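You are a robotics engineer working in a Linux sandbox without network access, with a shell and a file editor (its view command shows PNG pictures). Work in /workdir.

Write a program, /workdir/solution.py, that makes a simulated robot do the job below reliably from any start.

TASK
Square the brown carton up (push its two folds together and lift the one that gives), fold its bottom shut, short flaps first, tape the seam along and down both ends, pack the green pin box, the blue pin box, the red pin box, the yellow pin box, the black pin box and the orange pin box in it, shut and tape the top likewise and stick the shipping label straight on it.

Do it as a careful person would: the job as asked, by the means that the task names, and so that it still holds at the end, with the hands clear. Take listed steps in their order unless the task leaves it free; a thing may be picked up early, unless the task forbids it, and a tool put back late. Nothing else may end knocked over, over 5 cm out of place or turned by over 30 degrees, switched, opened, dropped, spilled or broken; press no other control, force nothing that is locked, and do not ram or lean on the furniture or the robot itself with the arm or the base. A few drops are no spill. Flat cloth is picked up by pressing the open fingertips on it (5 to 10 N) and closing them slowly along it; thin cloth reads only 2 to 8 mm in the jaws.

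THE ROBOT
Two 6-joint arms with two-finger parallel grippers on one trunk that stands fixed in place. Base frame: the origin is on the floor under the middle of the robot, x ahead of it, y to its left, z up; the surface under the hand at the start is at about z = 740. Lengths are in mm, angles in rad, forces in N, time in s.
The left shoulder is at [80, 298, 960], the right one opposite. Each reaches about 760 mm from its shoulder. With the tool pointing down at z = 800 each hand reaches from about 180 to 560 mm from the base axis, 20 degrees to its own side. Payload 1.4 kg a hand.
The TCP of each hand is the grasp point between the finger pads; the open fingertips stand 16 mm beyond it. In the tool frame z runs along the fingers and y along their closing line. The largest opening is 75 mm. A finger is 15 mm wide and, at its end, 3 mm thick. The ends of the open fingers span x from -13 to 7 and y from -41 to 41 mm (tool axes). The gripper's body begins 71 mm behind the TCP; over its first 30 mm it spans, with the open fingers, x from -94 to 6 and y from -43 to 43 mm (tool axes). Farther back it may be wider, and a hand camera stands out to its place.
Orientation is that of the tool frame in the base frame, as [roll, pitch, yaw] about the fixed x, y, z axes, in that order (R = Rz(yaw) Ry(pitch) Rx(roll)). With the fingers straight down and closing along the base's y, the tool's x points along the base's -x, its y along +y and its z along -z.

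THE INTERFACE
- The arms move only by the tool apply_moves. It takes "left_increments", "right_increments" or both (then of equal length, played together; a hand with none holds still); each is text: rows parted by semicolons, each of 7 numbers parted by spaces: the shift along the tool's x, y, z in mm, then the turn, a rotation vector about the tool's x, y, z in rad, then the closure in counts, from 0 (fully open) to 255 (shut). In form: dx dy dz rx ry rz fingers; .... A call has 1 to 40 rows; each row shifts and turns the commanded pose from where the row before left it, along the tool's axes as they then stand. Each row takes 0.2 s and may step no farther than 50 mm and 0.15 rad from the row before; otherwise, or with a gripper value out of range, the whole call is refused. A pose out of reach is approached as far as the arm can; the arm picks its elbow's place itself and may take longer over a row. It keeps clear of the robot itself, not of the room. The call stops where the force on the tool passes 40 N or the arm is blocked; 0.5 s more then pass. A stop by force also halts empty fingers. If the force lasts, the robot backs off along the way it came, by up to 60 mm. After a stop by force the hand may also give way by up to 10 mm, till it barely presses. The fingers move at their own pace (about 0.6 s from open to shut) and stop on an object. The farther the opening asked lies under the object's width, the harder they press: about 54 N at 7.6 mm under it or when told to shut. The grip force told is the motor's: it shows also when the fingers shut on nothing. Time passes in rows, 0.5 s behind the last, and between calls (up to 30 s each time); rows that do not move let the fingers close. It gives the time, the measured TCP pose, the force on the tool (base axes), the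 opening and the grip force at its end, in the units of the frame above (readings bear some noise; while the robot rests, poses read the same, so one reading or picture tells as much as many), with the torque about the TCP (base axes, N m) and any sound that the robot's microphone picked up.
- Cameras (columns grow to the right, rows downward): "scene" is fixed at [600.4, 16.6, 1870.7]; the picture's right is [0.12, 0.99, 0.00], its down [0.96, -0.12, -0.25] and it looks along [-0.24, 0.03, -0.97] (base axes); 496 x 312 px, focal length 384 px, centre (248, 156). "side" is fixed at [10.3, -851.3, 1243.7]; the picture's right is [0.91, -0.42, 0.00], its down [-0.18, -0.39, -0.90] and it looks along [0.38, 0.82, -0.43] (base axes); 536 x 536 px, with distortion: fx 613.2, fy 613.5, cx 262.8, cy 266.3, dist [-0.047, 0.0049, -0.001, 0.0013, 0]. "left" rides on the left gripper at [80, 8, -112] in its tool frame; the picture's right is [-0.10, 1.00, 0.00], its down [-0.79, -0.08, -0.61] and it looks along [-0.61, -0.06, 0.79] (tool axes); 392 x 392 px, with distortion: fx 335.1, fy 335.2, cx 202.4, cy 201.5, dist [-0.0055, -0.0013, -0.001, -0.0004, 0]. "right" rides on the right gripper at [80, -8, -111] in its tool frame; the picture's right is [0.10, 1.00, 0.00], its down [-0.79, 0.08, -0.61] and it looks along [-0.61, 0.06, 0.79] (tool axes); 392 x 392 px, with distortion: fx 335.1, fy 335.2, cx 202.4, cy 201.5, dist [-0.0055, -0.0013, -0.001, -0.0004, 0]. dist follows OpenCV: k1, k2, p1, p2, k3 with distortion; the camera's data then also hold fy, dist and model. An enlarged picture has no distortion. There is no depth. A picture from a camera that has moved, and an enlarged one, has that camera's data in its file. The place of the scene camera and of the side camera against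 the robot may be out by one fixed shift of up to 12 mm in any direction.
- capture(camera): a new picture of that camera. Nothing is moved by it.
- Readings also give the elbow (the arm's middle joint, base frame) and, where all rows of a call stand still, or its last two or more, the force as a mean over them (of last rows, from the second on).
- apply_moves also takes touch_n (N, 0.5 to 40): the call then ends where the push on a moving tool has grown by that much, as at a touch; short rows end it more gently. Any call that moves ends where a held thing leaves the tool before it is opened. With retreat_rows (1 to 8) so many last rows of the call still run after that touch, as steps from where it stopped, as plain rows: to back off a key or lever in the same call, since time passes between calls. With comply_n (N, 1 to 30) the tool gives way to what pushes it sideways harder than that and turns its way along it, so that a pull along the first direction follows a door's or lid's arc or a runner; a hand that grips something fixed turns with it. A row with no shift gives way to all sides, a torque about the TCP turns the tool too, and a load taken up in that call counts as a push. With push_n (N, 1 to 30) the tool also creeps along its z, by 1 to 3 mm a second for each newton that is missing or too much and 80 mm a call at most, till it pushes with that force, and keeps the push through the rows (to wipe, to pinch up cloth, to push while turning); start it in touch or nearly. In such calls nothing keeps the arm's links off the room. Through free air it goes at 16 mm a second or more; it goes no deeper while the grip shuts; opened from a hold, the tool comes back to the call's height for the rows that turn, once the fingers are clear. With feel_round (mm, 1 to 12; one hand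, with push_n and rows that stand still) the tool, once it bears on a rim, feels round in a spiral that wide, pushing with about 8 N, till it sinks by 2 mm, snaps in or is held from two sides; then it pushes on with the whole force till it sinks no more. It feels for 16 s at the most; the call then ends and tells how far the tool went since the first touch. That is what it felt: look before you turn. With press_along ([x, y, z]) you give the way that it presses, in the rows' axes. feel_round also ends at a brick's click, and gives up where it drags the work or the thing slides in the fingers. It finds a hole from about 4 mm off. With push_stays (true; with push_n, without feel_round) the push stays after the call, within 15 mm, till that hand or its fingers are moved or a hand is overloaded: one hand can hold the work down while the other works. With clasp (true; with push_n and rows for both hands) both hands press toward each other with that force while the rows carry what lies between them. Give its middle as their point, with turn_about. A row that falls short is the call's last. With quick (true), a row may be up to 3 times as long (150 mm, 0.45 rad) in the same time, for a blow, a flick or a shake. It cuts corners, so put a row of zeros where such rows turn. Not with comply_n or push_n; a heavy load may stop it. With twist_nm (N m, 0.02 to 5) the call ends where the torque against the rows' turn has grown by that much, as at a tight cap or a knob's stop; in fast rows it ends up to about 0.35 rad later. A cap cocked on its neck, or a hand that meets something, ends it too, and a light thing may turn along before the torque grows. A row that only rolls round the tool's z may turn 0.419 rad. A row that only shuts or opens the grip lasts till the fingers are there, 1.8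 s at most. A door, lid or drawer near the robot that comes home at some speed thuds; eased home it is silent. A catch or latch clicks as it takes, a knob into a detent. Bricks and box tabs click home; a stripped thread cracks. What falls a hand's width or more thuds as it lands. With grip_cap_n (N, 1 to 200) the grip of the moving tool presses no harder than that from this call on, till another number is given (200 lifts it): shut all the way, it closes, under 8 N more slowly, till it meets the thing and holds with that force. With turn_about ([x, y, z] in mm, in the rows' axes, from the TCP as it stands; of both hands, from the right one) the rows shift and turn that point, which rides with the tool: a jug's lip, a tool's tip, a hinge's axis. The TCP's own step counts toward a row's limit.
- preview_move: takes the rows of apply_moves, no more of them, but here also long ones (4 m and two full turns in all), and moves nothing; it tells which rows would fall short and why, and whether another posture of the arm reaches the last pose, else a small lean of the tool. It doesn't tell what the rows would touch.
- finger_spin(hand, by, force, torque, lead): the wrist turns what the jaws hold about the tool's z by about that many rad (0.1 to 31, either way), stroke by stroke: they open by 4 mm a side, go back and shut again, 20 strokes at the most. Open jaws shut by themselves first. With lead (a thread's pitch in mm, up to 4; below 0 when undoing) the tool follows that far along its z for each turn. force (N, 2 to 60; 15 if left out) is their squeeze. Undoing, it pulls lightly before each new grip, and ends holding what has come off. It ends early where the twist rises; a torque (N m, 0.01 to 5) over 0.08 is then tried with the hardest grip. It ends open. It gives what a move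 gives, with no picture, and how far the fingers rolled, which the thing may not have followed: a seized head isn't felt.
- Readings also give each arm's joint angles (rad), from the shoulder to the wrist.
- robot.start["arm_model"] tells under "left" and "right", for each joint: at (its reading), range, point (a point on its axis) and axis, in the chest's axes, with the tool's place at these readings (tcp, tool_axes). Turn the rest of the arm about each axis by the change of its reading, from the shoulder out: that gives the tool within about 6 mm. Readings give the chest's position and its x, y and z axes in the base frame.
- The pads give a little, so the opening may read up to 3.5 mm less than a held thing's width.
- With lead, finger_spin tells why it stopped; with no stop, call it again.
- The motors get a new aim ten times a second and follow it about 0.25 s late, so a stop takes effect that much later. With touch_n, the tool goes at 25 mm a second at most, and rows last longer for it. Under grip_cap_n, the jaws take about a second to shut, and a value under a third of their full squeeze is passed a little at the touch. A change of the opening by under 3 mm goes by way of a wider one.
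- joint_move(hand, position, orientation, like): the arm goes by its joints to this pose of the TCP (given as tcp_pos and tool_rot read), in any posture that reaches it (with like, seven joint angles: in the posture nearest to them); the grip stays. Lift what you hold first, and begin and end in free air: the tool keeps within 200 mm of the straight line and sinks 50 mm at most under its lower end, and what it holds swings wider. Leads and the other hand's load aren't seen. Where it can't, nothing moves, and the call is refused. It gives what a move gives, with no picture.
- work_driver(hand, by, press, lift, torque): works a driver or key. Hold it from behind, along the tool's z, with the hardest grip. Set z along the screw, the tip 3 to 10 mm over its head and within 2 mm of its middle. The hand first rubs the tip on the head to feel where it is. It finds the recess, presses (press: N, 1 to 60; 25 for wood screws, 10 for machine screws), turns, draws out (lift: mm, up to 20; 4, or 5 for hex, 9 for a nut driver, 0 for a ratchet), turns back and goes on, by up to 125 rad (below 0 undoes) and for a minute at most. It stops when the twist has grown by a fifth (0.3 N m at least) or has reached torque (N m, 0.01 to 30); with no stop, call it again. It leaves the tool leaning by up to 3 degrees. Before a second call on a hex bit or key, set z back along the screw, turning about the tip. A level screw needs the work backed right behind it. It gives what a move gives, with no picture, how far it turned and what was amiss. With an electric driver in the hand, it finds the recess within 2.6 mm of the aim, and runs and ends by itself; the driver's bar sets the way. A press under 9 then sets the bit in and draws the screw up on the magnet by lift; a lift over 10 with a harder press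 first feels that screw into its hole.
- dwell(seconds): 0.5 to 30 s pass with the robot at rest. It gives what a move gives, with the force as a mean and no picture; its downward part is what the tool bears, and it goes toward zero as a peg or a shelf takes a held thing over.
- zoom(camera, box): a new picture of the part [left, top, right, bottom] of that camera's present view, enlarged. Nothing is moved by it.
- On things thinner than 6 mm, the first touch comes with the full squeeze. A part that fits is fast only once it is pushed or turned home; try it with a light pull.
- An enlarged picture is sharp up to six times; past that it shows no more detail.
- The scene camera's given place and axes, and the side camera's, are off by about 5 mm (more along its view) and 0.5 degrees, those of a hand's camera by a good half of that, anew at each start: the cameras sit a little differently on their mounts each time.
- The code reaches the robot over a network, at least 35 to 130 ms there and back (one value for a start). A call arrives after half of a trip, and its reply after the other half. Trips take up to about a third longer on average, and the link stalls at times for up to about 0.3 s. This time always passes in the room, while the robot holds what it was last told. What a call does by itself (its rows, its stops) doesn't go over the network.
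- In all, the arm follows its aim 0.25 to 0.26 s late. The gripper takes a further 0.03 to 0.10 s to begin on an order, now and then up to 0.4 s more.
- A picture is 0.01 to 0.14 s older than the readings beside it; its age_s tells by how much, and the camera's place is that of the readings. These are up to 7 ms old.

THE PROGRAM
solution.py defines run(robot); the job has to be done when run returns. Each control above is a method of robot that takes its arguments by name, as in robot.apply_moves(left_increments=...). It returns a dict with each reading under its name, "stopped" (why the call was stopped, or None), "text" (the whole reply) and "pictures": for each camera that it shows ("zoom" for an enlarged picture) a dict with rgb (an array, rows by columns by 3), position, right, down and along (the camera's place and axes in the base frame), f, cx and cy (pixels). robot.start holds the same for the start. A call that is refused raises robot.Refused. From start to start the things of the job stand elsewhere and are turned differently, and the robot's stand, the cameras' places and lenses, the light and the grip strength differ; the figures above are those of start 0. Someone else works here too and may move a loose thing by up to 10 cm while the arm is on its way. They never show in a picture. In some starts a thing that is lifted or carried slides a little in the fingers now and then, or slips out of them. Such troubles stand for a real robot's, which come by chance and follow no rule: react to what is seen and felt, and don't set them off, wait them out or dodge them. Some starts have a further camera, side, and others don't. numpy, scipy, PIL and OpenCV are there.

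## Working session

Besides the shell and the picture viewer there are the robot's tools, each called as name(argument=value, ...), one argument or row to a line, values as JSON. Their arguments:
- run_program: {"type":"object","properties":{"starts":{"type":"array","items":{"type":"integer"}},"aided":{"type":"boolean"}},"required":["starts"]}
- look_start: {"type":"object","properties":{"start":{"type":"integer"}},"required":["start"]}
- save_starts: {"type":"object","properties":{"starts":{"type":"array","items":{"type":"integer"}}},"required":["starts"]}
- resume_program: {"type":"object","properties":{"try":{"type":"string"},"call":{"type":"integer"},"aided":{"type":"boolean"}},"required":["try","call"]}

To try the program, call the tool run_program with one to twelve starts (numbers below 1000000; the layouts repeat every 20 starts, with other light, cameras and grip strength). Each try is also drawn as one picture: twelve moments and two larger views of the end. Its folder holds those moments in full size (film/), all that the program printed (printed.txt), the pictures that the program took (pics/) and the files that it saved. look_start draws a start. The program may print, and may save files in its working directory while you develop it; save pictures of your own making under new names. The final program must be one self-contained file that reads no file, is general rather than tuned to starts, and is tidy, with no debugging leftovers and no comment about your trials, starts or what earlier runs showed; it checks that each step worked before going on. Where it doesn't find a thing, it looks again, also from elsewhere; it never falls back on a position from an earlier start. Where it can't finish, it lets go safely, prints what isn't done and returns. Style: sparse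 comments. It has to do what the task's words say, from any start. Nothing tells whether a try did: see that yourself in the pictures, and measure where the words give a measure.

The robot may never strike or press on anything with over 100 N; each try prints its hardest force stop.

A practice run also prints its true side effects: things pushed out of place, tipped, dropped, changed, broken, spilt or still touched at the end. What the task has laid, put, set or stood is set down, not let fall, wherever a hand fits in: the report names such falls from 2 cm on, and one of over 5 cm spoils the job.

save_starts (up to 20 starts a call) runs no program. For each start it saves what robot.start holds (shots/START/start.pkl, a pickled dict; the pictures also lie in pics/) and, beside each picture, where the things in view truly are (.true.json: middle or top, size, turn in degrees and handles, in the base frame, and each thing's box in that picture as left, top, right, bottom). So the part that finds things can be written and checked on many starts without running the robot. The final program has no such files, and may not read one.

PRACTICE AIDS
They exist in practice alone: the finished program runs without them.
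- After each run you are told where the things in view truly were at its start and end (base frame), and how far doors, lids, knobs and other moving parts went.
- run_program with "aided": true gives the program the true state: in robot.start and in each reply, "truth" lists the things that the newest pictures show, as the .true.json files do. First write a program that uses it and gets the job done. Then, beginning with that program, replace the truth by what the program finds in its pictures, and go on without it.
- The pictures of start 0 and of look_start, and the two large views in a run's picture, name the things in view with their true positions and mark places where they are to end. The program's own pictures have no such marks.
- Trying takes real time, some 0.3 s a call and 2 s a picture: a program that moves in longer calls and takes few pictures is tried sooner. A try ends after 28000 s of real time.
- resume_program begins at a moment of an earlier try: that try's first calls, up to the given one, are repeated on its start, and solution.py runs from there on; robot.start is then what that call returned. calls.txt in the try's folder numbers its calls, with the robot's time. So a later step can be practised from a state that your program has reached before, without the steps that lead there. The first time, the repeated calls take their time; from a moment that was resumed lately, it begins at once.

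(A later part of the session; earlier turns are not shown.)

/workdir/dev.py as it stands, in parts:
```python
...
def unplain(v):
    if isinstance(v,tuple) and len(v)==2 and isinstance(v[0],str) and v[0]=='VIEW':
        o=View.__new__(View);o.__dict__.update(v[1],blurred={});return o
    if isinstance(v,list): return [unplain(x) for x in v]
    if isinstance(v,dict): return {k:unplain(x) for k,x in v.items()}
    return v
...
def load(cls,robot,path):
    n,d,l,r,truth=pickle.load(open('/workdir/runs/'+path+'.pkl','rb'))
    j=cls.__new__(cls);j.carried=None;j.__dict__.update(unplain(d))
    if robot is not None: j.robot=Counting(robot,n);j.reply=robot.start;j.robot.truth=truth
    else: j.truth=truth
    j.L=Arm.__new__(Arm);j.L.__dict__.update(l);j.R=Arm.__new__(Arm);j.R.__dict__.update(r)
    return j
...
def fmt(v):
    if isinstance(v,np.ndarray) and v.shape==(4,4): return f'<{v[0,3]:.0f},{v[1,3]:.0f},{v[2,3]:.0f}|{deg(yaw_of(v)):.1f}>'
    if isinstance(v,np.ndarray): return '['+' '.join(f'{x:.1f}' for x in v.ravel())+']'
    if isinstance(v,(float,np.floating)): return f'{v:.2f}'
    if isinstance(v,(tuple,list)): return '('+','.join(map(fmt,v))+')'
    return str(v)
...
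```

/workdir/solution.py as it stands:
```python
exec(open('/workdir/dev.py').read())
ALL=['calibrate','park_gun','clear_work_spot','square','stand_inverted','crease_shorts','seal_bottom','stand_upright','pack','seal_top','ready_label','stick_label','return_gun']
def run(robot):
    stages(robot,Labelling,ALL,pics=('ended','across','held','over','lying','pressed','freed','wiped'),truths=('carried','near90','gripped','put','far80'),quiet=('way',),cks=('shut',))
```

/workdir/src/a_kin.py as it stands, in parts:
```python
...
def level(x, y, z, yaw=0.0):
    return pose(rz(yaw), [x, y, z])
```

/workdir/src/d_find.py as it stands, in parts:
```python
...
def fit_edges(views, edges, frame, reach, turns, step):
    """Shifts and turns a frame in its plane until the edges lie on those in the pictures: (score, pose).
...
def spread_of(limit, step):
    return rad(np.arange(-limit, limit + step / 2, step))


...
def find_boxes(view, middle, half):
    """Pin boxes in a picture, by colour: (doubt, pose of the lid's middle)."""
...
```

```bash
cd /workdir && tail -n 75 runs/048_start6/log.txt | cut -c1-220; ls runs/048_start6
```

```text
728s #440 boxseen <-3,1,0|0.2> 
734s #444 gripped black 43.30 ([0.2 -0.0 1.9],43.30) [0.3 0.1 -1.7] C[394, -25, 790] yaw-49 tilt90
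746s #454 put [31.0 -35.4 47.8] [-0.8 0.6 1.1] C[397, -22, 790] yaw-50 tilt90
753s #458 locate 0 (0.46) <338,-73,740|40.1> from <335,-77,740|41.0> C[397, -22, 790] yaw-50 tilt90 gun[510, -587, 769] yaw-95 tilt0
759s #463 boxseen <-1,2,0|180.0> 
765s #468 gripped orange 43.80 ([-0.2 0.8 1.4],43.80) [1.6 -0.2 -2.9] C[397, -22, 790] yaw-50 tilt90
777s #477 put [-31.5 -37.0 51.2] [0.3 -0.2 0.0] C[397, -22, 790] yaw-50 tilt90
CHECKPOINT pack call 478 t 779.4
785s #480 locate 0 (0.47) <338,-73,740|40.1> from <338,-73,740|40.1> C[397, -22, 790] yaw-50 tilt90 gun[510, -587, 769] yaw-95 tilt0
785s #480 clasp (81.50,0,35) 1.00 
792s #484 drawing 2.50 
804s #491 locate 0 (0.39) <355,-147,740|36.6> from <348,-152,740|35.7> C[421, -98, 790] yaw-54 tilt90 gun[510, -587, 769] yaw-95 tilt0
817s #497 shorts [31.3 50.4 104.0] [-30.5 -44.0 97.8] 
821s #502 across [31.3 49.2 105.2] [-33.6 -10.0 95.1] C[421, -98, 790] yaw-54 tilt90
823s #504 held [-34.0 -10.0 96.7] C[420, -98, 790] yaw-54 tilt90
828s #508 pinch 2.50 
831s #509 far55 
833s #510 clasp (33,0.70,90) 0.73 
845s #515 far80 [-1.3 77.9 107.4] C[422, -105, 790] yaw-54 tilt90
847s #516 far90 [26.1 83.3 106.2] 
856s #521 near90 [18.6 83.6 106.0] [-25.7 -12.7 102.0] C[422, -105, 790] yaw-54 tilt90
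   STOP 522 stopped in row 5 (left hand): the arm was blocked (hand on something o [1.1, 0.9, 2.7] [0.9, -0.7, 3.5]
   TEXT 522 left hand out of reach, approached as far as the arm can: row 4 (row 4: the arm would meet the robot's body; short by 5.0 mm and 0.052 rad)
858s #524 failed stopped in row 5 (left hand): the arm was blocked (hand on something outside); the command C[422, -105, 790] yaw-54 tilt90 btf=84 ftf=69 box[374, -122, 761]t4 box[324, -159, 761]t4 box[425, -194, 762]t0 
871s #531 locate 0 (0.37) <356,-156,740|36.4> from <355,-147,740|36.6> C[422, -105, 790] yaw-54 tilt90 btf=48 gun[510, -587, 769] yaw-95 tilt0
   TEXT 535 left hand out of reach, approached as far as the arm can: row 3 (row 3: the arm would meet the robot's body; short by 16.0 mm and 0.035 rad)
CHECKPOINT shut535 call 535 t 880.9
881s #535 shut [4.1 111.6 96.0] 
881s #536 locate 0 (0.24) <357,-156,740|36.3> from <356,-156,740|36.4> C[422, -105, 790] yaw-54 tilt90 btf=48 ftf=53
894s #543 above 0.91 (1.87,0.02) 
914s #554 roll -92 12 [2.9 -108.5 19.9] [-1.4 9.9 0.0] 0 
915s #555 roll -92 12 [1.2 -106.8 18.8] [-2.1 14.0 0.0] 0 
916s #556 roll -100 28 [-0.1 -108.2 27.9] [-2.1 14.0 0.0] 0 
917s #557 roll -145 20 [-1.3 -110.3 10.8] [-2.1 14.0 0.0] 0 
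919s #558 roll -145 -52.00 [8.6 -123.6 -45.3] [-7.2 1.2 -4.0] 0 
920s #559 roll -127 -52.00 [3.9 -123.2 -52.0] [-9.2 1.2 -4.0] 0 
922s #560 roll -125 -52.00 [4.3 -120.6 -48.2] [-11.3 0.0 -6.3] 0 
923s #561 roll -125 -38 [2.5 -121.6 -40.8] [-12.6 0.0 -4.6] 0 
925s #562 roll -125 -25 [0.7 -120.4 -27.9] [-12.9 0.0 -2.9] 0 
926s #563 roll -125 -13 [0.7 -119.9 -14.9] [-13.3 0.0 -1.8] 0 
926s #563 wall 
927s #564 roll -125 -13 [-0.8 -120.0 -15.2] [-12.9 0.0 -0.5] 0 
928s #565 roll -125 -13 [-3.2 -122.9 -15.8] [-11.3 0.0 1.2] 0 
929s #566 roll -124 6 [-6.4 -113.9 -0.5] [-8.0 0.0 5.1] 0 
930s #567 roll -114 15 [-8.0 -114.4 11.1] [-3.3 0.3 7.5] 0 
931s #568 roll -104 15 [-5.4 -114.3 13.9] [-0.0 6.4 8.1] 0 
932s #569 roll -104 12 [-6.7 -113.8 10.3] [3.3 12.3 0.0] 0 
934s #570 roll -104 12 [-17.1 -114.4 0.5] [11.9 14.0 0.0] 0 
935s #571 roll -80 12 [-20.9 -113.8 0.4] [14.0 14.0 0.0] 0 
937s #572 roll -55 12 [-37.4 8.7 -27.0] [14.0 -14.0 0.0] 0 
937s #574 failed the tape did not take C[422, -106, 790] yaw-54 tilt90 btf=24 ftf=43 gun[362, -183, 964] yaw-101 tilt82 box[374, -123, 761]t4 box[324, -159, 761]t4 box[426, -195, 762]t0 box[375, -226, 762]t0 box[413, -17
969s #590 locate 0 (0.30) <328,-177,740|36.4> from <355,-154,740|36.3> C[423, -106, 790] yaw-54 tilt90 btf=-5 gun[511, -576, 769] yaw-95 tilt0 rtf=84
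969s #590 clasp (60,-10,0) 0.86 
969s #590 clasp (60,35,0) 1.00 
969s #590 clasp (60,-10,0) 1.00 
969s #590 clasp (60,35,0) 1.00 
982s #596 clasped [-2.7 112.4 2.3] [-5.3 -113.3 -3.1] 
986s #601 carried [-15.2 109.8 2.1] [-8.0 -114.7 -2.7] C[433, -96, 790] yaw-56 tilt90 rtf=84
994s #605 locate 0 (0.31) <337,-163,740|34.4> from <348,-152,740|35.7> C[434, -96, 790] yaw-56 tilt90 btf=-5 gun[511, -576, 769] yaw-95 tilt0 rtf=84
   TEXT 610 left hand out of reach, approached as far as the arm can: row 2 (row 2: the arm would meet the robot's body; short by 21.0 mm and 0.052 rad)
CHECKPOINT shut610 call 610 t 1004.2
1004s #610 shut [2.0 133.0 78.7] 
1004s #612 failed the long flaps do not lie flat C[434, -96, 790] yaw-56 tilt90 btf=-5 ftf=43 box[385, -111, 761]t4 box[334, -146, 761]t4 box[433, -184, 762]t0 box[382, -214, 762]t0 box[421, -166, 792]t0 box[372, -199, 7
1013s #618 locate 0 (0.31) <337,-163,740|34.3> from <337,-163,740|34.4> C[434, -96, 790] yaw-56 tilt90 btf=-5 gun[511, -576, 769] yaw-95 tilt0 rtf=84
   TEXT 623 left hand out of reach, approached as far as the arm can: row 2 (row 2: the arm would meet the robot's body; short by 16.0 mm and 0.035 rad)
CHECKPOINT shut623 call 623 t 1023.5
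1024s #623 shut [2.6 128.8 82.4] 
1024s #625 failed the long flaps do not lie flat C[434, -96, 790] yaw-56 tilt90 btf=-5 ftf=43 box[385, -111, 761]t4 box[334, -146, 761]t4 box[433, -184, 762]t0 box[382, -214, 762]t0 box[421, -166, 792]t0 box[372, -199, 7
1032s #630 locate 0 (0.31) <337,-163,740|34.3> from <337,-163,740|34.3> C[434, -96, 790] yaw-56 tilt90 btf=-5 gun[511, -576, 769] yaw-95 tilt0 rtf=84
   TEXT 634 left hand out of reach, approached as far as the arm can: row 2 (row 2: the arm would meet the robot's body; short by 16.0 mm and 0.035 rad)
CHECKPOINT shut634 call 634 t 1042.0
1042s #634 shut [2.9 128.8 81.2] 
1042s #636 failed the long flaps do not lie flat C[434, -96, 790] yaw-56 tilt90 btf=-5 ftf=43 box[385, -111, 761]t4 box[334, -146, 761]t4 box[433, -184, 762]t0 box[382, -214, 762]t0 box[421, -166, 792]t0 box[372, -199, 7
GAVE UP in seal_top the long flaps do not lie flat
1042s #638 failed end C[434, -96, 790] yaw-56 tilt90 btf=-6 ftf=43 box[385, -111, 761]t4 box[334, -146, 761]t4 box[433, -184, 762]t0 box[382, -214, 762]t0 box[421, -166, 792]t0 box[372, -199, 792]t0
calls.txt
ck_calibrate.pkl
ck_clear_work_spot.pkl
ck_crease_shorts.pkl
ck_pack.pkl
ck_park_gun.pkl
ck_seal_bottom.pkl
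ck_shut198.pkl
ck_shut535.pkl
ck_shut610.pkl
ck_shut623.pkl
ck_shut634.pkl
ck_square.pkl
ck_stand_inverted.pkl
ck_stand_upright.pkl
film
film.png
h_boxseen_334.pkl
h_boxseen_356.pkl
h_boxseen_378.pkl
h_boxseen_396.pkl
h_boxseen_417.pkl
h_boxseen_440.pkl
h_boxseen_463.pkl
h_boxseen_58.pkl
h_boxseen_72.pkl
h_boxseen_88.pkl
log.txt
pics
printed.txt
s01_failed_side.png
s02_failed.png
s03_locate.png
s04_ended_side.png
s05_across_side.png
s06_held_side.png
s07_failed_side.png
s08_failed.png
s09_locate.png
s10_failed_side.png
s11_failed.png
s12_failed_side.png
s13_failed.png
s14_failed_side.png
s15_failed.png
s16_failed_side.png
s17_failed.png
s18_failed_side.png
s19_failed.png
solution.py
v_137.pkl
v_153.pkl
v_165.pkl
v_178.pkl
v_200.pkl
v_269.pkl
v_284.pkl
v_300.pkl
v_317.pkl
v_318.pkl
v_329.pkl
v_331.pkl
v_353.pkl
v_393.pkl
v_414.pkl
v_436.pkl
v_458.pkl
v_480.pkl
v_491.pkl
v_531.pkl
v_536.pkl
v_590.pkl
v_605.pkl
v_618.pkl
v_630.pkl
```

```bash
cd /workdir && for k in 0 1 4 9 12 5 6; do echo == $k; awk '/CHECKPOINT clear_work_spot/{f=1} f{print} /CHECKPOINT square|GAVE/{if(f)exit}' runs/048_start$k/log.txt | grep -v "flat 0\|CHECKP" | cut -c1-170 | head -n 14; done
```

```text
== 0
123s #66 met [19.8 107.5 1.5] [12.4 -275.6 1.1] [-0.9 4.5 4.2] [-0.9 -1.7 1.3] 
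128s #69 squeezed -1.97 4.40 [23.4 107.7 1.7] [10.8 -270.0 1.0] [-3.2 25.6 1.0] [1.9 -26.4 1.8] 
133s #70 lifted 10.77 [23.4 107.7 1.7] [9.2 -253.5 66.0] [-3.4 25.3 0.4] [0.6 -23.7 8.2] 
141s #76 upright [24.0 107.0 1.5] [13.6 -91.5 144.1] 
159s #87 top [19.7 101.2 1.8] [3.8 -140.1 139.2] [-0.6 -0.6 0.2] 
164s #89 past 100 [-11.7 -17.0 -29.0] [-1.8 -1.6 -0.3] 
165s #90 past 115 [-10.3 -15.6 -24.4] [-3.0 -0.9 0.0] 
167s #91 past 130 [-6.1 -13.9 -12.5] [-2.5 -2.0 0.2] 
169s #92 past 140 [0.1 -10.6 -3.3] [-2.2 -1.6 -0.1] 
174s #96 failed the carton's fold slipped from the fingers C[439, 13, 742] yaw-86 tilt0 backW=153 leftW=27 rightW=27 box[315, 317, 755]t0 box[355, 459, 755]t0 box[396, 26
183s #102 locate 5 (0.11,0.12,0.13,0.15,0.15,0.26,0.20) <438,13,740|4.5> from <432,46,740|6.1> C[439, 13, 742] yaw-86 tilt0
183s #103 locate 5 (0.16,0.14,0.16,0.16,0.18,0.26,0.20) <438,13,740|4.5> from <432,46,740|6.1> C[439, 13, 742] yaw-86 tilt0
193s #105 locate 0 (0.12,0.10,0.04,0.04,0.02,0.11,0.11) <445,114,740|2.2> from <432,46,740|6.1> C[439, 13, 742] yaw-86 tilt0 backW=153 leftW=27 rightW=27
200s #107 locate 5 (0.13,0.03,0.01,0.08,0.12,0.15,0.14) <433,9,740|4.6> from <432,46,740|6.1> C[439, 13, 742] yaw-86 tilt0 backW=153 leftW=27
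== 1
108s #60 met [21.4 111.8 1.2] [16.3 -271.1 1.9] [0.2 5.6 3.3] [-1.0 -1.6 0.8] 
   STOP 63 stopped in row 5 (right hand): the arm was blocked; the commanded pose [-0.5, 0.1, 0.2] [-0.2, 0.2, 0.8]
114s #65 failed stopped in row 5 (right hand): the arm was blocked; the commanded pose is now the measured C[378, 82, 742] yaw-90 tilt0 backW=178 box[650, 338, 755]t0 box
140s #79 met [21.3 112.7 1.1] [9.4 -269.8 -0.2] [0.5 6.6 4.2] [-0.8 -0.6 0.5] 
   STOP 82 stopped in row 6 (right hand): the arm was blocked; the commanded pose [-0.5, 0.8, 0.8] [0.1, -0.5, 0.1]
146s #84 failed stopped in row 6 (right hand): the arm was blocked; the commanded pose is now the measured C[380, 73, 742] yaw-91 tilt0 backW=178 box[650, 338, 755]t0 box
171s #98 met [22.2 113.4 1.3] [10.9 -270.1 -0.2] [0.8 6.0 5.2] [-1.4 -1.7 1.6] 
   STOP 101 stopped in row 6 (right hand): the arm was blocked (hand on something  [0.4, 0.7, 1.0] [-0.2, -0.8, 1.1]
177s #103 failed stopped in row 6 (right hand): the arm was blocked (hand on something outside); the comman C[382, 69, 742] yaw-93 tilt0 backW=178 box[650, 338, 755]t0 bo
203s #118 met [21.6 112.7 1.3] [10.9 -271.6 -0.2] [1.9 5.2 3.6] [-0.8 -1.3 2.0] 
   STOP 121 stopped in row 6 (right hand): the arm was blocked; the commanded pose [0.1, 0.7, 1.2] [-0.2, 0.2, 0.2]
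208s #123 failed stopped in row 6 (right hand): the arm was blocked; the commanded pose is now the measured C[384, 62, 743] yaw-95 tilt0 backW=178 box[650, 338, 755]t0 bo
235s #138 met [21.4 111.3 1.0] [11.0 -272.2 0.6] [0.6 5.4 3.2] [-0.5 -1.9 0.8] 
   STOP 141 stopped in row 5 (right hand): the arm was blocked (hand on something  [0.1, 1.8, 0.2] [-0.9, 0.2, -0.2]
== 4
163s #83 met [14.9 108.1 3.8] [13.6 -274.8 0.9] [-1.7 5.2 3.0] [-0.1 -2.7 -0.3] 
168s #86 squeezed 0.15 3.53 [16.8 109.1 3.4] [13.4 -270.3 0.7] [-3.1 26.3 2.5] [1.7 -25.4 0.9] 
173s #87 lifted 8.53 [18.2 108.5 3.8] [11.3 -258.7 56.0] [-3.0 24.1 -0.7] [0.7 -24.7 7.2] 
182s #93 upright [18.1 107.8 3.7] [11.9 -91.5 141.9] 
201s #103 top [16.6 106.8 4.0] [1.2 -137.3 149.6] [-0.6 -0.2 -0.1] 
206s #105 past 100 [-16.9 -15.5 -17.7] [-1.3 -0.4 0.4] 
208s #106 past 115 [-14.0 -14.3 -14.2] [-0.5 -1.0 0.7] 
210s #107 past 130 [-10.9 -10.5 -8.1] [-0.9 -1.5 1.1] 
212s #108 past 140 [-6.3 -6.3 -2.4] [-1.1 -0.9 0.4] 
217s #112 failed the carton's fold slipped from the fingers C[319, -54, 742] yaw-87 tilt0 backW=155 rightW=25 box[208, 188, 755]t0 box[288, 354, 755]t0 box[316, 188, 755]
228s #118 locate 5 (0.14,0.12,0.12,0.12,0.10,0.21,0.19) <313,-49,740|3.0> from <308,-20,740|4.8> C[319, -54, 742] yaw-87 tilt0 backW=155 gun[179, -549, 769] yaw-15 tilt0 
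228s #119 locate 5 (0.19,0.15,0.12,0.13,0.13,0.20,0.18) <313,-49,740|3.5> from <308,-20,740|4.8> C[319, -54, 742] yaw-87 tilt0 backW=155 gun[179, -549, 769] yaw-15 tilt0 
242s #121 locate 0 (0.13,0.10,0.09,0.10,0.07,0.06,0.11) <351,59,740|-1.1> from <308,-20,740|4.8> C[319, -54, 742] yaw-87 tilt0 backW=155 leftW=25
250s #123 locate 6 (0.13,0.04,0.04,0.07,0.12,0.16,0.18) <321,-45,740|3.3> from <308,-20,740|4.8> C[319, -54, 742] yaw-87 tilt0 backW=155 leftW=25
== 9
155s #76 met [21.0 112.5 -0.8] [12.0 -272.0 2.7] [0.8 5.6 3.8] [-0.8 -2.2 0.6] 
   STOP 79 stopped in row 5 (right hand): the arm was blocked; the commanded pose [-1.1, 1.4, 0.7] [0.6, -1.0, -0.3]
161s #81 failed stopped in row 5 (right hand): the arm was blocked; the commanded pose is now the measured C[318, 93, 742] yaw-90 tilt0 backW=178 box[315, 465, 755]t0 box
189s #97 met [25.1 112.3 -0.3] [9.7 -271.8 4.1] [-0.1 6.3 3.7] [-0.8 -2.0 0.3] 
   STOP 100 stopped in row 6 (right hand): the arm was blocked; the commanded pose [-0.5, 0.8, 0.9] [-0.6, -0.5, 0.3]
195s #102 failed stopped in row 6 (right hand): the arm was blocked; the commanded pose is now the measured C[318, 87, 742] yaw-93 tilt0 backW=178 box[315, 465, 755]t0 bo
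222s #116 met [21.2 111.4 -1.0] [10.5 -273.2 2.5] [0.7 5.3 4.3] [-1.7 -2.0 0.7] 
   STOP 119 stopped in row 6 (right hand): the arm was blocked; the commanded pose [0.9, 0.8, -0.3] [-1.5, -0.5, 0.5]
228s #121 failed stopped in row 6 (right hand): the arm was blocked; the commanded pose is now the measured C[320, 79, 742] yaw-94 tilt0 backW=178 box[315, 465, 755]t0 bo
257s #137 met [23.5 109.6 -0.5] [13.9 -274.1 4.4] [0.8 4.0 2.0] [-0.8 -2.1 -0.7] 
   STOP 140 stopped in row 6 (right hand): the arm was blocked; the commanded pose [0.0, 0.2, 1.5] [-0.3, -0.5, 0.8]
263s #142 failed stopped in row 6 (right hand): the arm was blocked; the commanded pose is now the measured C[321, 71, 742] yaw-96 tilt0 backW=178 box[315, 465, 755]t0 bo
   TEXT 156 right hand out of reach, approached as far as the arm can: row 3 (row 3: the arm would meet the robot's body; short by 4.0 mm and 0.0 rad)
290s #157 met [18.6 102.5 11.5] [13.2 -266.3 27.1] [0.1 -0.4 -0.6] [0.5 -0.2 -0.2] 
== 12
145s #72 met [23.4 113.5 1.2] [9.7 -273.1 3.3] [1.7 6.0 3.9] [-1.1 -2.2 0.9] 
   STOP 75 stopped in row 5 (right hand): the arm was blocked (hand on something  [0.0, 0.6, 0.3] [0.5, -1.0, 0.4]
151s #77 failed stopped in row 5 (right hand): the arm was blocked (hand on something outside); the comman C[329, 110, 742] yaw-94 tilt0 backW=178 box[259, 349, 755]t0 bo
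180s #93 met [23.2 110.8 1.1] [11.1 -274.5 5.3] [0.5 4.3 1.5] [-1.0 -2.3 -0.5] 
   STOP 96 stopped in row 6 (right hand): the arm was blocked; the commanded pose [-0.6, 0.9, 0.3] [-0.2, -0.2, -0.3]
186s #98 failed stopped in row 6 (right hand): the arm was blocked; the commanded pose is now the measured C[331, 104, 742] yaw-97 tilt0 backW=178 box[259, 349, 755]t0 bo
214s #114 met [23.7 114.1 0.9] [12.5 -271.5 5.7] [2.3 5.2 2.9] [-0.8 -1.9 1.1] 
   STOP 117 stopped in row 6 (right hand): the arm was blocked; the commanded pose [-1.0, -0.3, 1.0] [-1.5, 0.1, 0.2]
220s #119 failed stopped in row 6 (right hand): the arm was blocked; the commanded pose is now the measured C[332, 102, 742] yaw-99 tilt0 backW=178 box[259, 349, 755]t0 b
   TEXT 132 right hand out of reach, approached as far as the arm can: row 2 (row 2: the arm would meet the robot's body; short by 4.0 mm and 0.0 rad)
247s #133 met [14.3 103.8 16.7] [14.4 -266.5 36.8] [1.2 1.3 -1.3] [-0.5 -0.6 0.5] 
247s #135 failed the fingers are not at the carton's folds C[330, 96, 742] yaw-100 tilt0 backW=178 box[259, 349, 755]t0 box[303, 535, 755]t0 box[368, 302, 755]t0 box[379,
   TEXT 147 right hand out of reach, approached as far as the arm can: row 2 (row 2: the arm would meet the robot's body; short by 4.0 mm and 0.0 rad)
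272s #148 met [12.5 103.5 17.9] [12.4 -267.2 38.1] [-0.1 0.9 -0.3] [-1.0 -1.2 -0.4] 
== 5
154s #85 met [18.4 107.6 2.1] [11.6 -272.7 -0.6] [0.8 4.4 1.6] [-0.2 -1.5 0.8] 
159s #88 squeezed -1.08 1.41 [18.2 107.1 2.0] [15.1 -269.7 -1.2] [0.8 25.1 0.5] [-0.0 -25.0 0.8] 
164s #89 lifted 11.71 [11.6 106.7 1.8] [34.0 -252.3 64.5] [-1.0 23.8 0.1] [-1.5 -23.8 8.1] 
172s #95 upright [11.8 106.8 2.5] [16.2 -91.5 143.5] 
190s #106 top [15.7 101.9 2.7] [14.5 -133.3 162.7] [-0.5 -2.2 6.7] 
195s #108 past 100 [-0.5 -6.9 -4.8] [-0.4 -1.7 5.4] 
197s #109 past 115 [-1.5 -5.3 -8.1] [-0.6 -0.9 1.7] 
198s #110 past 130 [-1.8 -12.9 -6.5] [-1.5 -1.8 0.7] 
200s #111 past 140 [1.7 -7.5 10.0] [-2.3 -3.6 4.0] 
210s #115 locate 0 (0.36) <357,96,740|-0.4> from <353,78,740|0.4> C[361, 82, 742] yaw-90 tilt0 leftW=82
== 6
176s #108 met [17.0 111.5 2.7] [12.2 -271.8 -0.1] [0.6 4.4 4.0] [1.3 -0.8 0.1] 
181s #111 squeezed -0.28 3.22 [20.1 108.6 2.7] [7.6 -270.5 -0.2] [0.6 25.9 0.2] [-0.2 -25.6 0.4] 
185s #112 lifted 8.28 [21.5 107.9 3.1] [4.8 -258.8 57.6] [0.1 24.2 -0.9] [-2.2 -24.1 7.1] 
194s #118 upright [20.3 107.6 3.1] [11.2 -97.0 145.2] 
212s #128 top [18.0 102.9 3.6] [13.9 -128.4 162.1] [0.5 -1.6 7.2] 
217s #130 past 100 [-1.4 -7.0 -3.3] [-0.6 -0.4 4.5] 
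218s #131 past 115 [-2.8 -8.4 -6.1] [-0.7 -0.7 2.0] 
220s #132 past 130 [-5.2 -13.1 -4.3] [-1.1 -1.5 0.8] 
222s #133 past 140 [1.0 -8.9 10.3] [-2.1 -3.3 6.6] 
231s #137 locate 0 (0.27) <345,-66,740|-0.1> from <338,-80,740|-0.3> C[345, -72, 742] yaw-90 tilt0 gun[510, -582, 769] yaw-96 tilt0 rightW=82
```

```bash
cd /workdir && sed -n '60,64p' runs/048_start1/calls.txt | cut -c1-700; grep -h "arm was blocked" runs/*/log.txt | grep STOP | cut -c1-110 | sort | uniq | awk '{print $6,$7}' | sort | uniq -c; grep -l "arm was blocked" runs/*/log.txt
```

```text
60 108.5 s apply_moves
61 110.4 s apply_moves
62 112.0 s apply_moves
63 114.1 s apply_moves
64 114.1 s zoom
      1 11 (left
      1 11 (right
      1 15 (right
      1 2 (left
      1 2 (right
      1 20 (right
      1 5 (left
      4 5 (right
     10 6 (right
      1 7 (left
      1 8 (right
runs/019_start0/log.txt
runs/046_start0/log.txt
runs/047_start5/log.txt
runs/048_start1/log.txt
runs/048_start12/log.txt
runs/048_start6/log.txt
runs/048_start9/log.txt
```

```bash
cd /workdir && ls old; grep -h "squeezed\|lifted\|met " runs/047_*/log.txt | cut -c1-150 | head -n 24; grep -h "arm was blocked" runs/019_start0/log.txt runs/046_start0/log.txt runs/047_start5/log.txt | cut -c1-200; grep -n "blocked" runs/048_start1/printed.txt | head -3
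```

```text
dev1.py
src1
129s #66 squeezed -0.81 4.12 [13.3 103.9 4.0] [14.4 -272.8 1.4] [-3.0 26.4 0.9] [2.4 -27.3 1.3] 
134s #67 lifted 10.32 [13.4 104.0 3.8] [14.1 -256.6 68.4] [-3.2 24.7 -0.7] [1.4 -23.7 8.8] 
115s #63 squeezed -1.23 2.40 [19.8 104.7 3.7] [18.6 -272.7 1.3] [1.1 26.6 1.2] [-0.7 -26.9 -0.1] 
119s #64 lifted 10.09 [19.0 104.7 3.2] [32.4 -257.0 65.4] [0.6 25.2 0.0] [-1.6 -25.3 8.2] 
126s #67 squeezed -0.84 3.01 [18.4 106.9 3.2] [12.7 -270.2 0.7] [0.5 26.8 2.4] [-1.6 -26.7 0.8] 
131s #68 lifted 9.81 [18.1 106.2 3.1] [14.3 -256.8 59.5] [0.2 26.8 0.8] [-2.1 -26.5 7.5] 
168s #87 squeezed 0.19 3.50 [21.5 35.0 68.8] [-6.7 -159.9 14.9] [0.3 0.0 -0.8] [-0.3 -0.4 0.0] 
137s #73 squeezed -0.88 3.41 [15.9 104.7 3.8] [15.9 -272.1 1.5] [-0.5 25.8 2.8] [-1.1 -25.8 -0.1] 
142s #74 lifted 13.88 [14.6 103.8 3.8] [33.4 -252.2 71.4] [-1.4 24.3 -0.5] [-1.0 -24.2 9.1] 
161s #99 squeezed -0.82 3.34 [13.0 22.4 74.3] [-21.9 -152.9 10.4] [-0.1 0.2 -1.0] [-0.4 -0.8 0.6] 
159s #78 squeezed -3.65 4.55 [15.7 107.0 0.4] [17.3 -273.1 4.0] [-0.2 26.9 2.7] [-1.2 -28.1 0.7] 
163s #79 lifted 7.68 [16.0 107.1 0.4] [20.5 -260.2 61.8] [-0.7 26.2 -0.1] [-1.4 -27.2 7.6] 
   STOP 50 stopped in row 15 (right hand): the arm was blocked; the commanded pose is now the measured one
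   STOP 51 stopped in row 8 (right hand): the arm was blocked; the commanded pose is now the measured one
   STOP 53 stopped in row 11 (right hand): the arm was blocked; the commanded pose is now the measured one
   STOP 369 stopped in row 2 (left hand): the arm was blocked (hand on something outside); the command
   STOP 370 stopped in row 11 (left hand): the arm was blocked (hand on something outside); the comman
   STOP 454 stopped in row 2 (right hand): the arm was blocked (hand on something outside); the comman
   STOP 455 stopped in row 20 (right hand): the arm was blocked (hand on something outside); the comma
   STOP 156 stopped in row 7 (left hand): the arm was blocked; the commanded pose is now the measured 
GAVE UP in shut_bottom stopped in row 7 (left hand): the arm was blocked; the commanded pose is now the measured one
```

```bash
cd /workdir && grep -h boxseen runs/048_*/log.txt | cut -c1-60 | tr '\n' ';'; cat > t_x.py <<'E'
exec(open('dev.py').read())
for f in sorted(_g.glob('runs/048_*/h_boxseen_*.pkl')):
    v,l,r,g,boxes,T=pickle.load(open(f,'rb'));v=unplain(v)
    p=l['last'][:3,3]
    name=min(boxes,key=lambda n:np.linalg.norm(boxes[n][:2,3]-p[:2]));b=boxes[name]
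    lab=b@level(0,-6.5,0)
    s,fit=fit_edges([v],BOX_EDGES,lab,14,spread_of(8,2),0.8)
    seen=find_boxes(v,b[:3,3],(110,110)).get(name)
    print(f[5:16],name,f'{s:.2f}',fmt(inv(lab)@fit),seen and (round(seen[0],2),fmt(inv(b)@seen[1])))
E
python t_x.py
```

```text
559s #319 boxseen <-2,-1,0|180.0> ;599s #345 boxseen <-2,-2,0|-180.0> ;639s #370 boxseen <-8,-0,0|-179.8> ;102s #58 boxseen None ;121s #72 boxseen <-1,2,0|0.0> ;144s #88 boxseen <-1,2,0|-179.9> ;573s #334 boxseen <-0,-2,0|-0.4> ;605s #356 boxseen <1,1,0|-0.3> ;641s #378 boxseen <-2,0,0|0.0> ;662s #396 boxseen <-1,1,0|0.2> ;694s #417 boxseen <0,-2,0|-0.0> ;728s #440 boxseen <-3,1,0|0.2> ;759s #463 boxseen <-1,2,0|180.0> ;048_start5/ green 0.70 <2,1,0|-0.1> (np.float64(-0.19), '<2,1,0|-0.0>')
048_start5/ blue 0.67 <2,2,0|0.2> (np.float64(-0.16), '<2,2,0|0.0>')
048_start5/ red 0.64 <4,0,0|0.4> (np.float64(-0.03), '<8,0,0|0.2>')
048_start6/ green 0.67 <-0,-2,0|-0.7> (np.float64(-0.24), '<-0,-2,0|-0.4>')
048_start6/ blue 0.64 <1,1,0|-0.4> (np.float64(-0.12), '<1,1,0|-0.3>')
048_start6/ red 0.69 <-3,0,0|0.1> (np.float64(-0.11), '<-2,0,0|0.0>')
048_start6/ red 0.71 <-1,1,0|0.2> (np.float64(-0.08), '<-1,1,0|0.2>')
048_start6/ yellow 0.63 <0,-2,0|-0.2> (np.float64(-0.14), '<0,-2,0|-0.0>')
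048_start6/ black 0.72 <-2,0,0|0.2> (np.float64(-0.2), '<-3,1,0|0.2>')
048_start6/ orange 0.69 <1,-2,0|-0.0> (np.float64(-0.02), '<1,-2,0|-0.0>')
048_start6/ black -0.01 <14,11,0|-2.5> None
048_start6/ black 0.72 <-1,2,0|0.3> (np.float64(-0.16), '<-1,2,0|0.0>')
048_start6/ green 0.69 <1,-2,0|0.0> (np.float64(-0.14), '<1,-2,0|0.1>')
```

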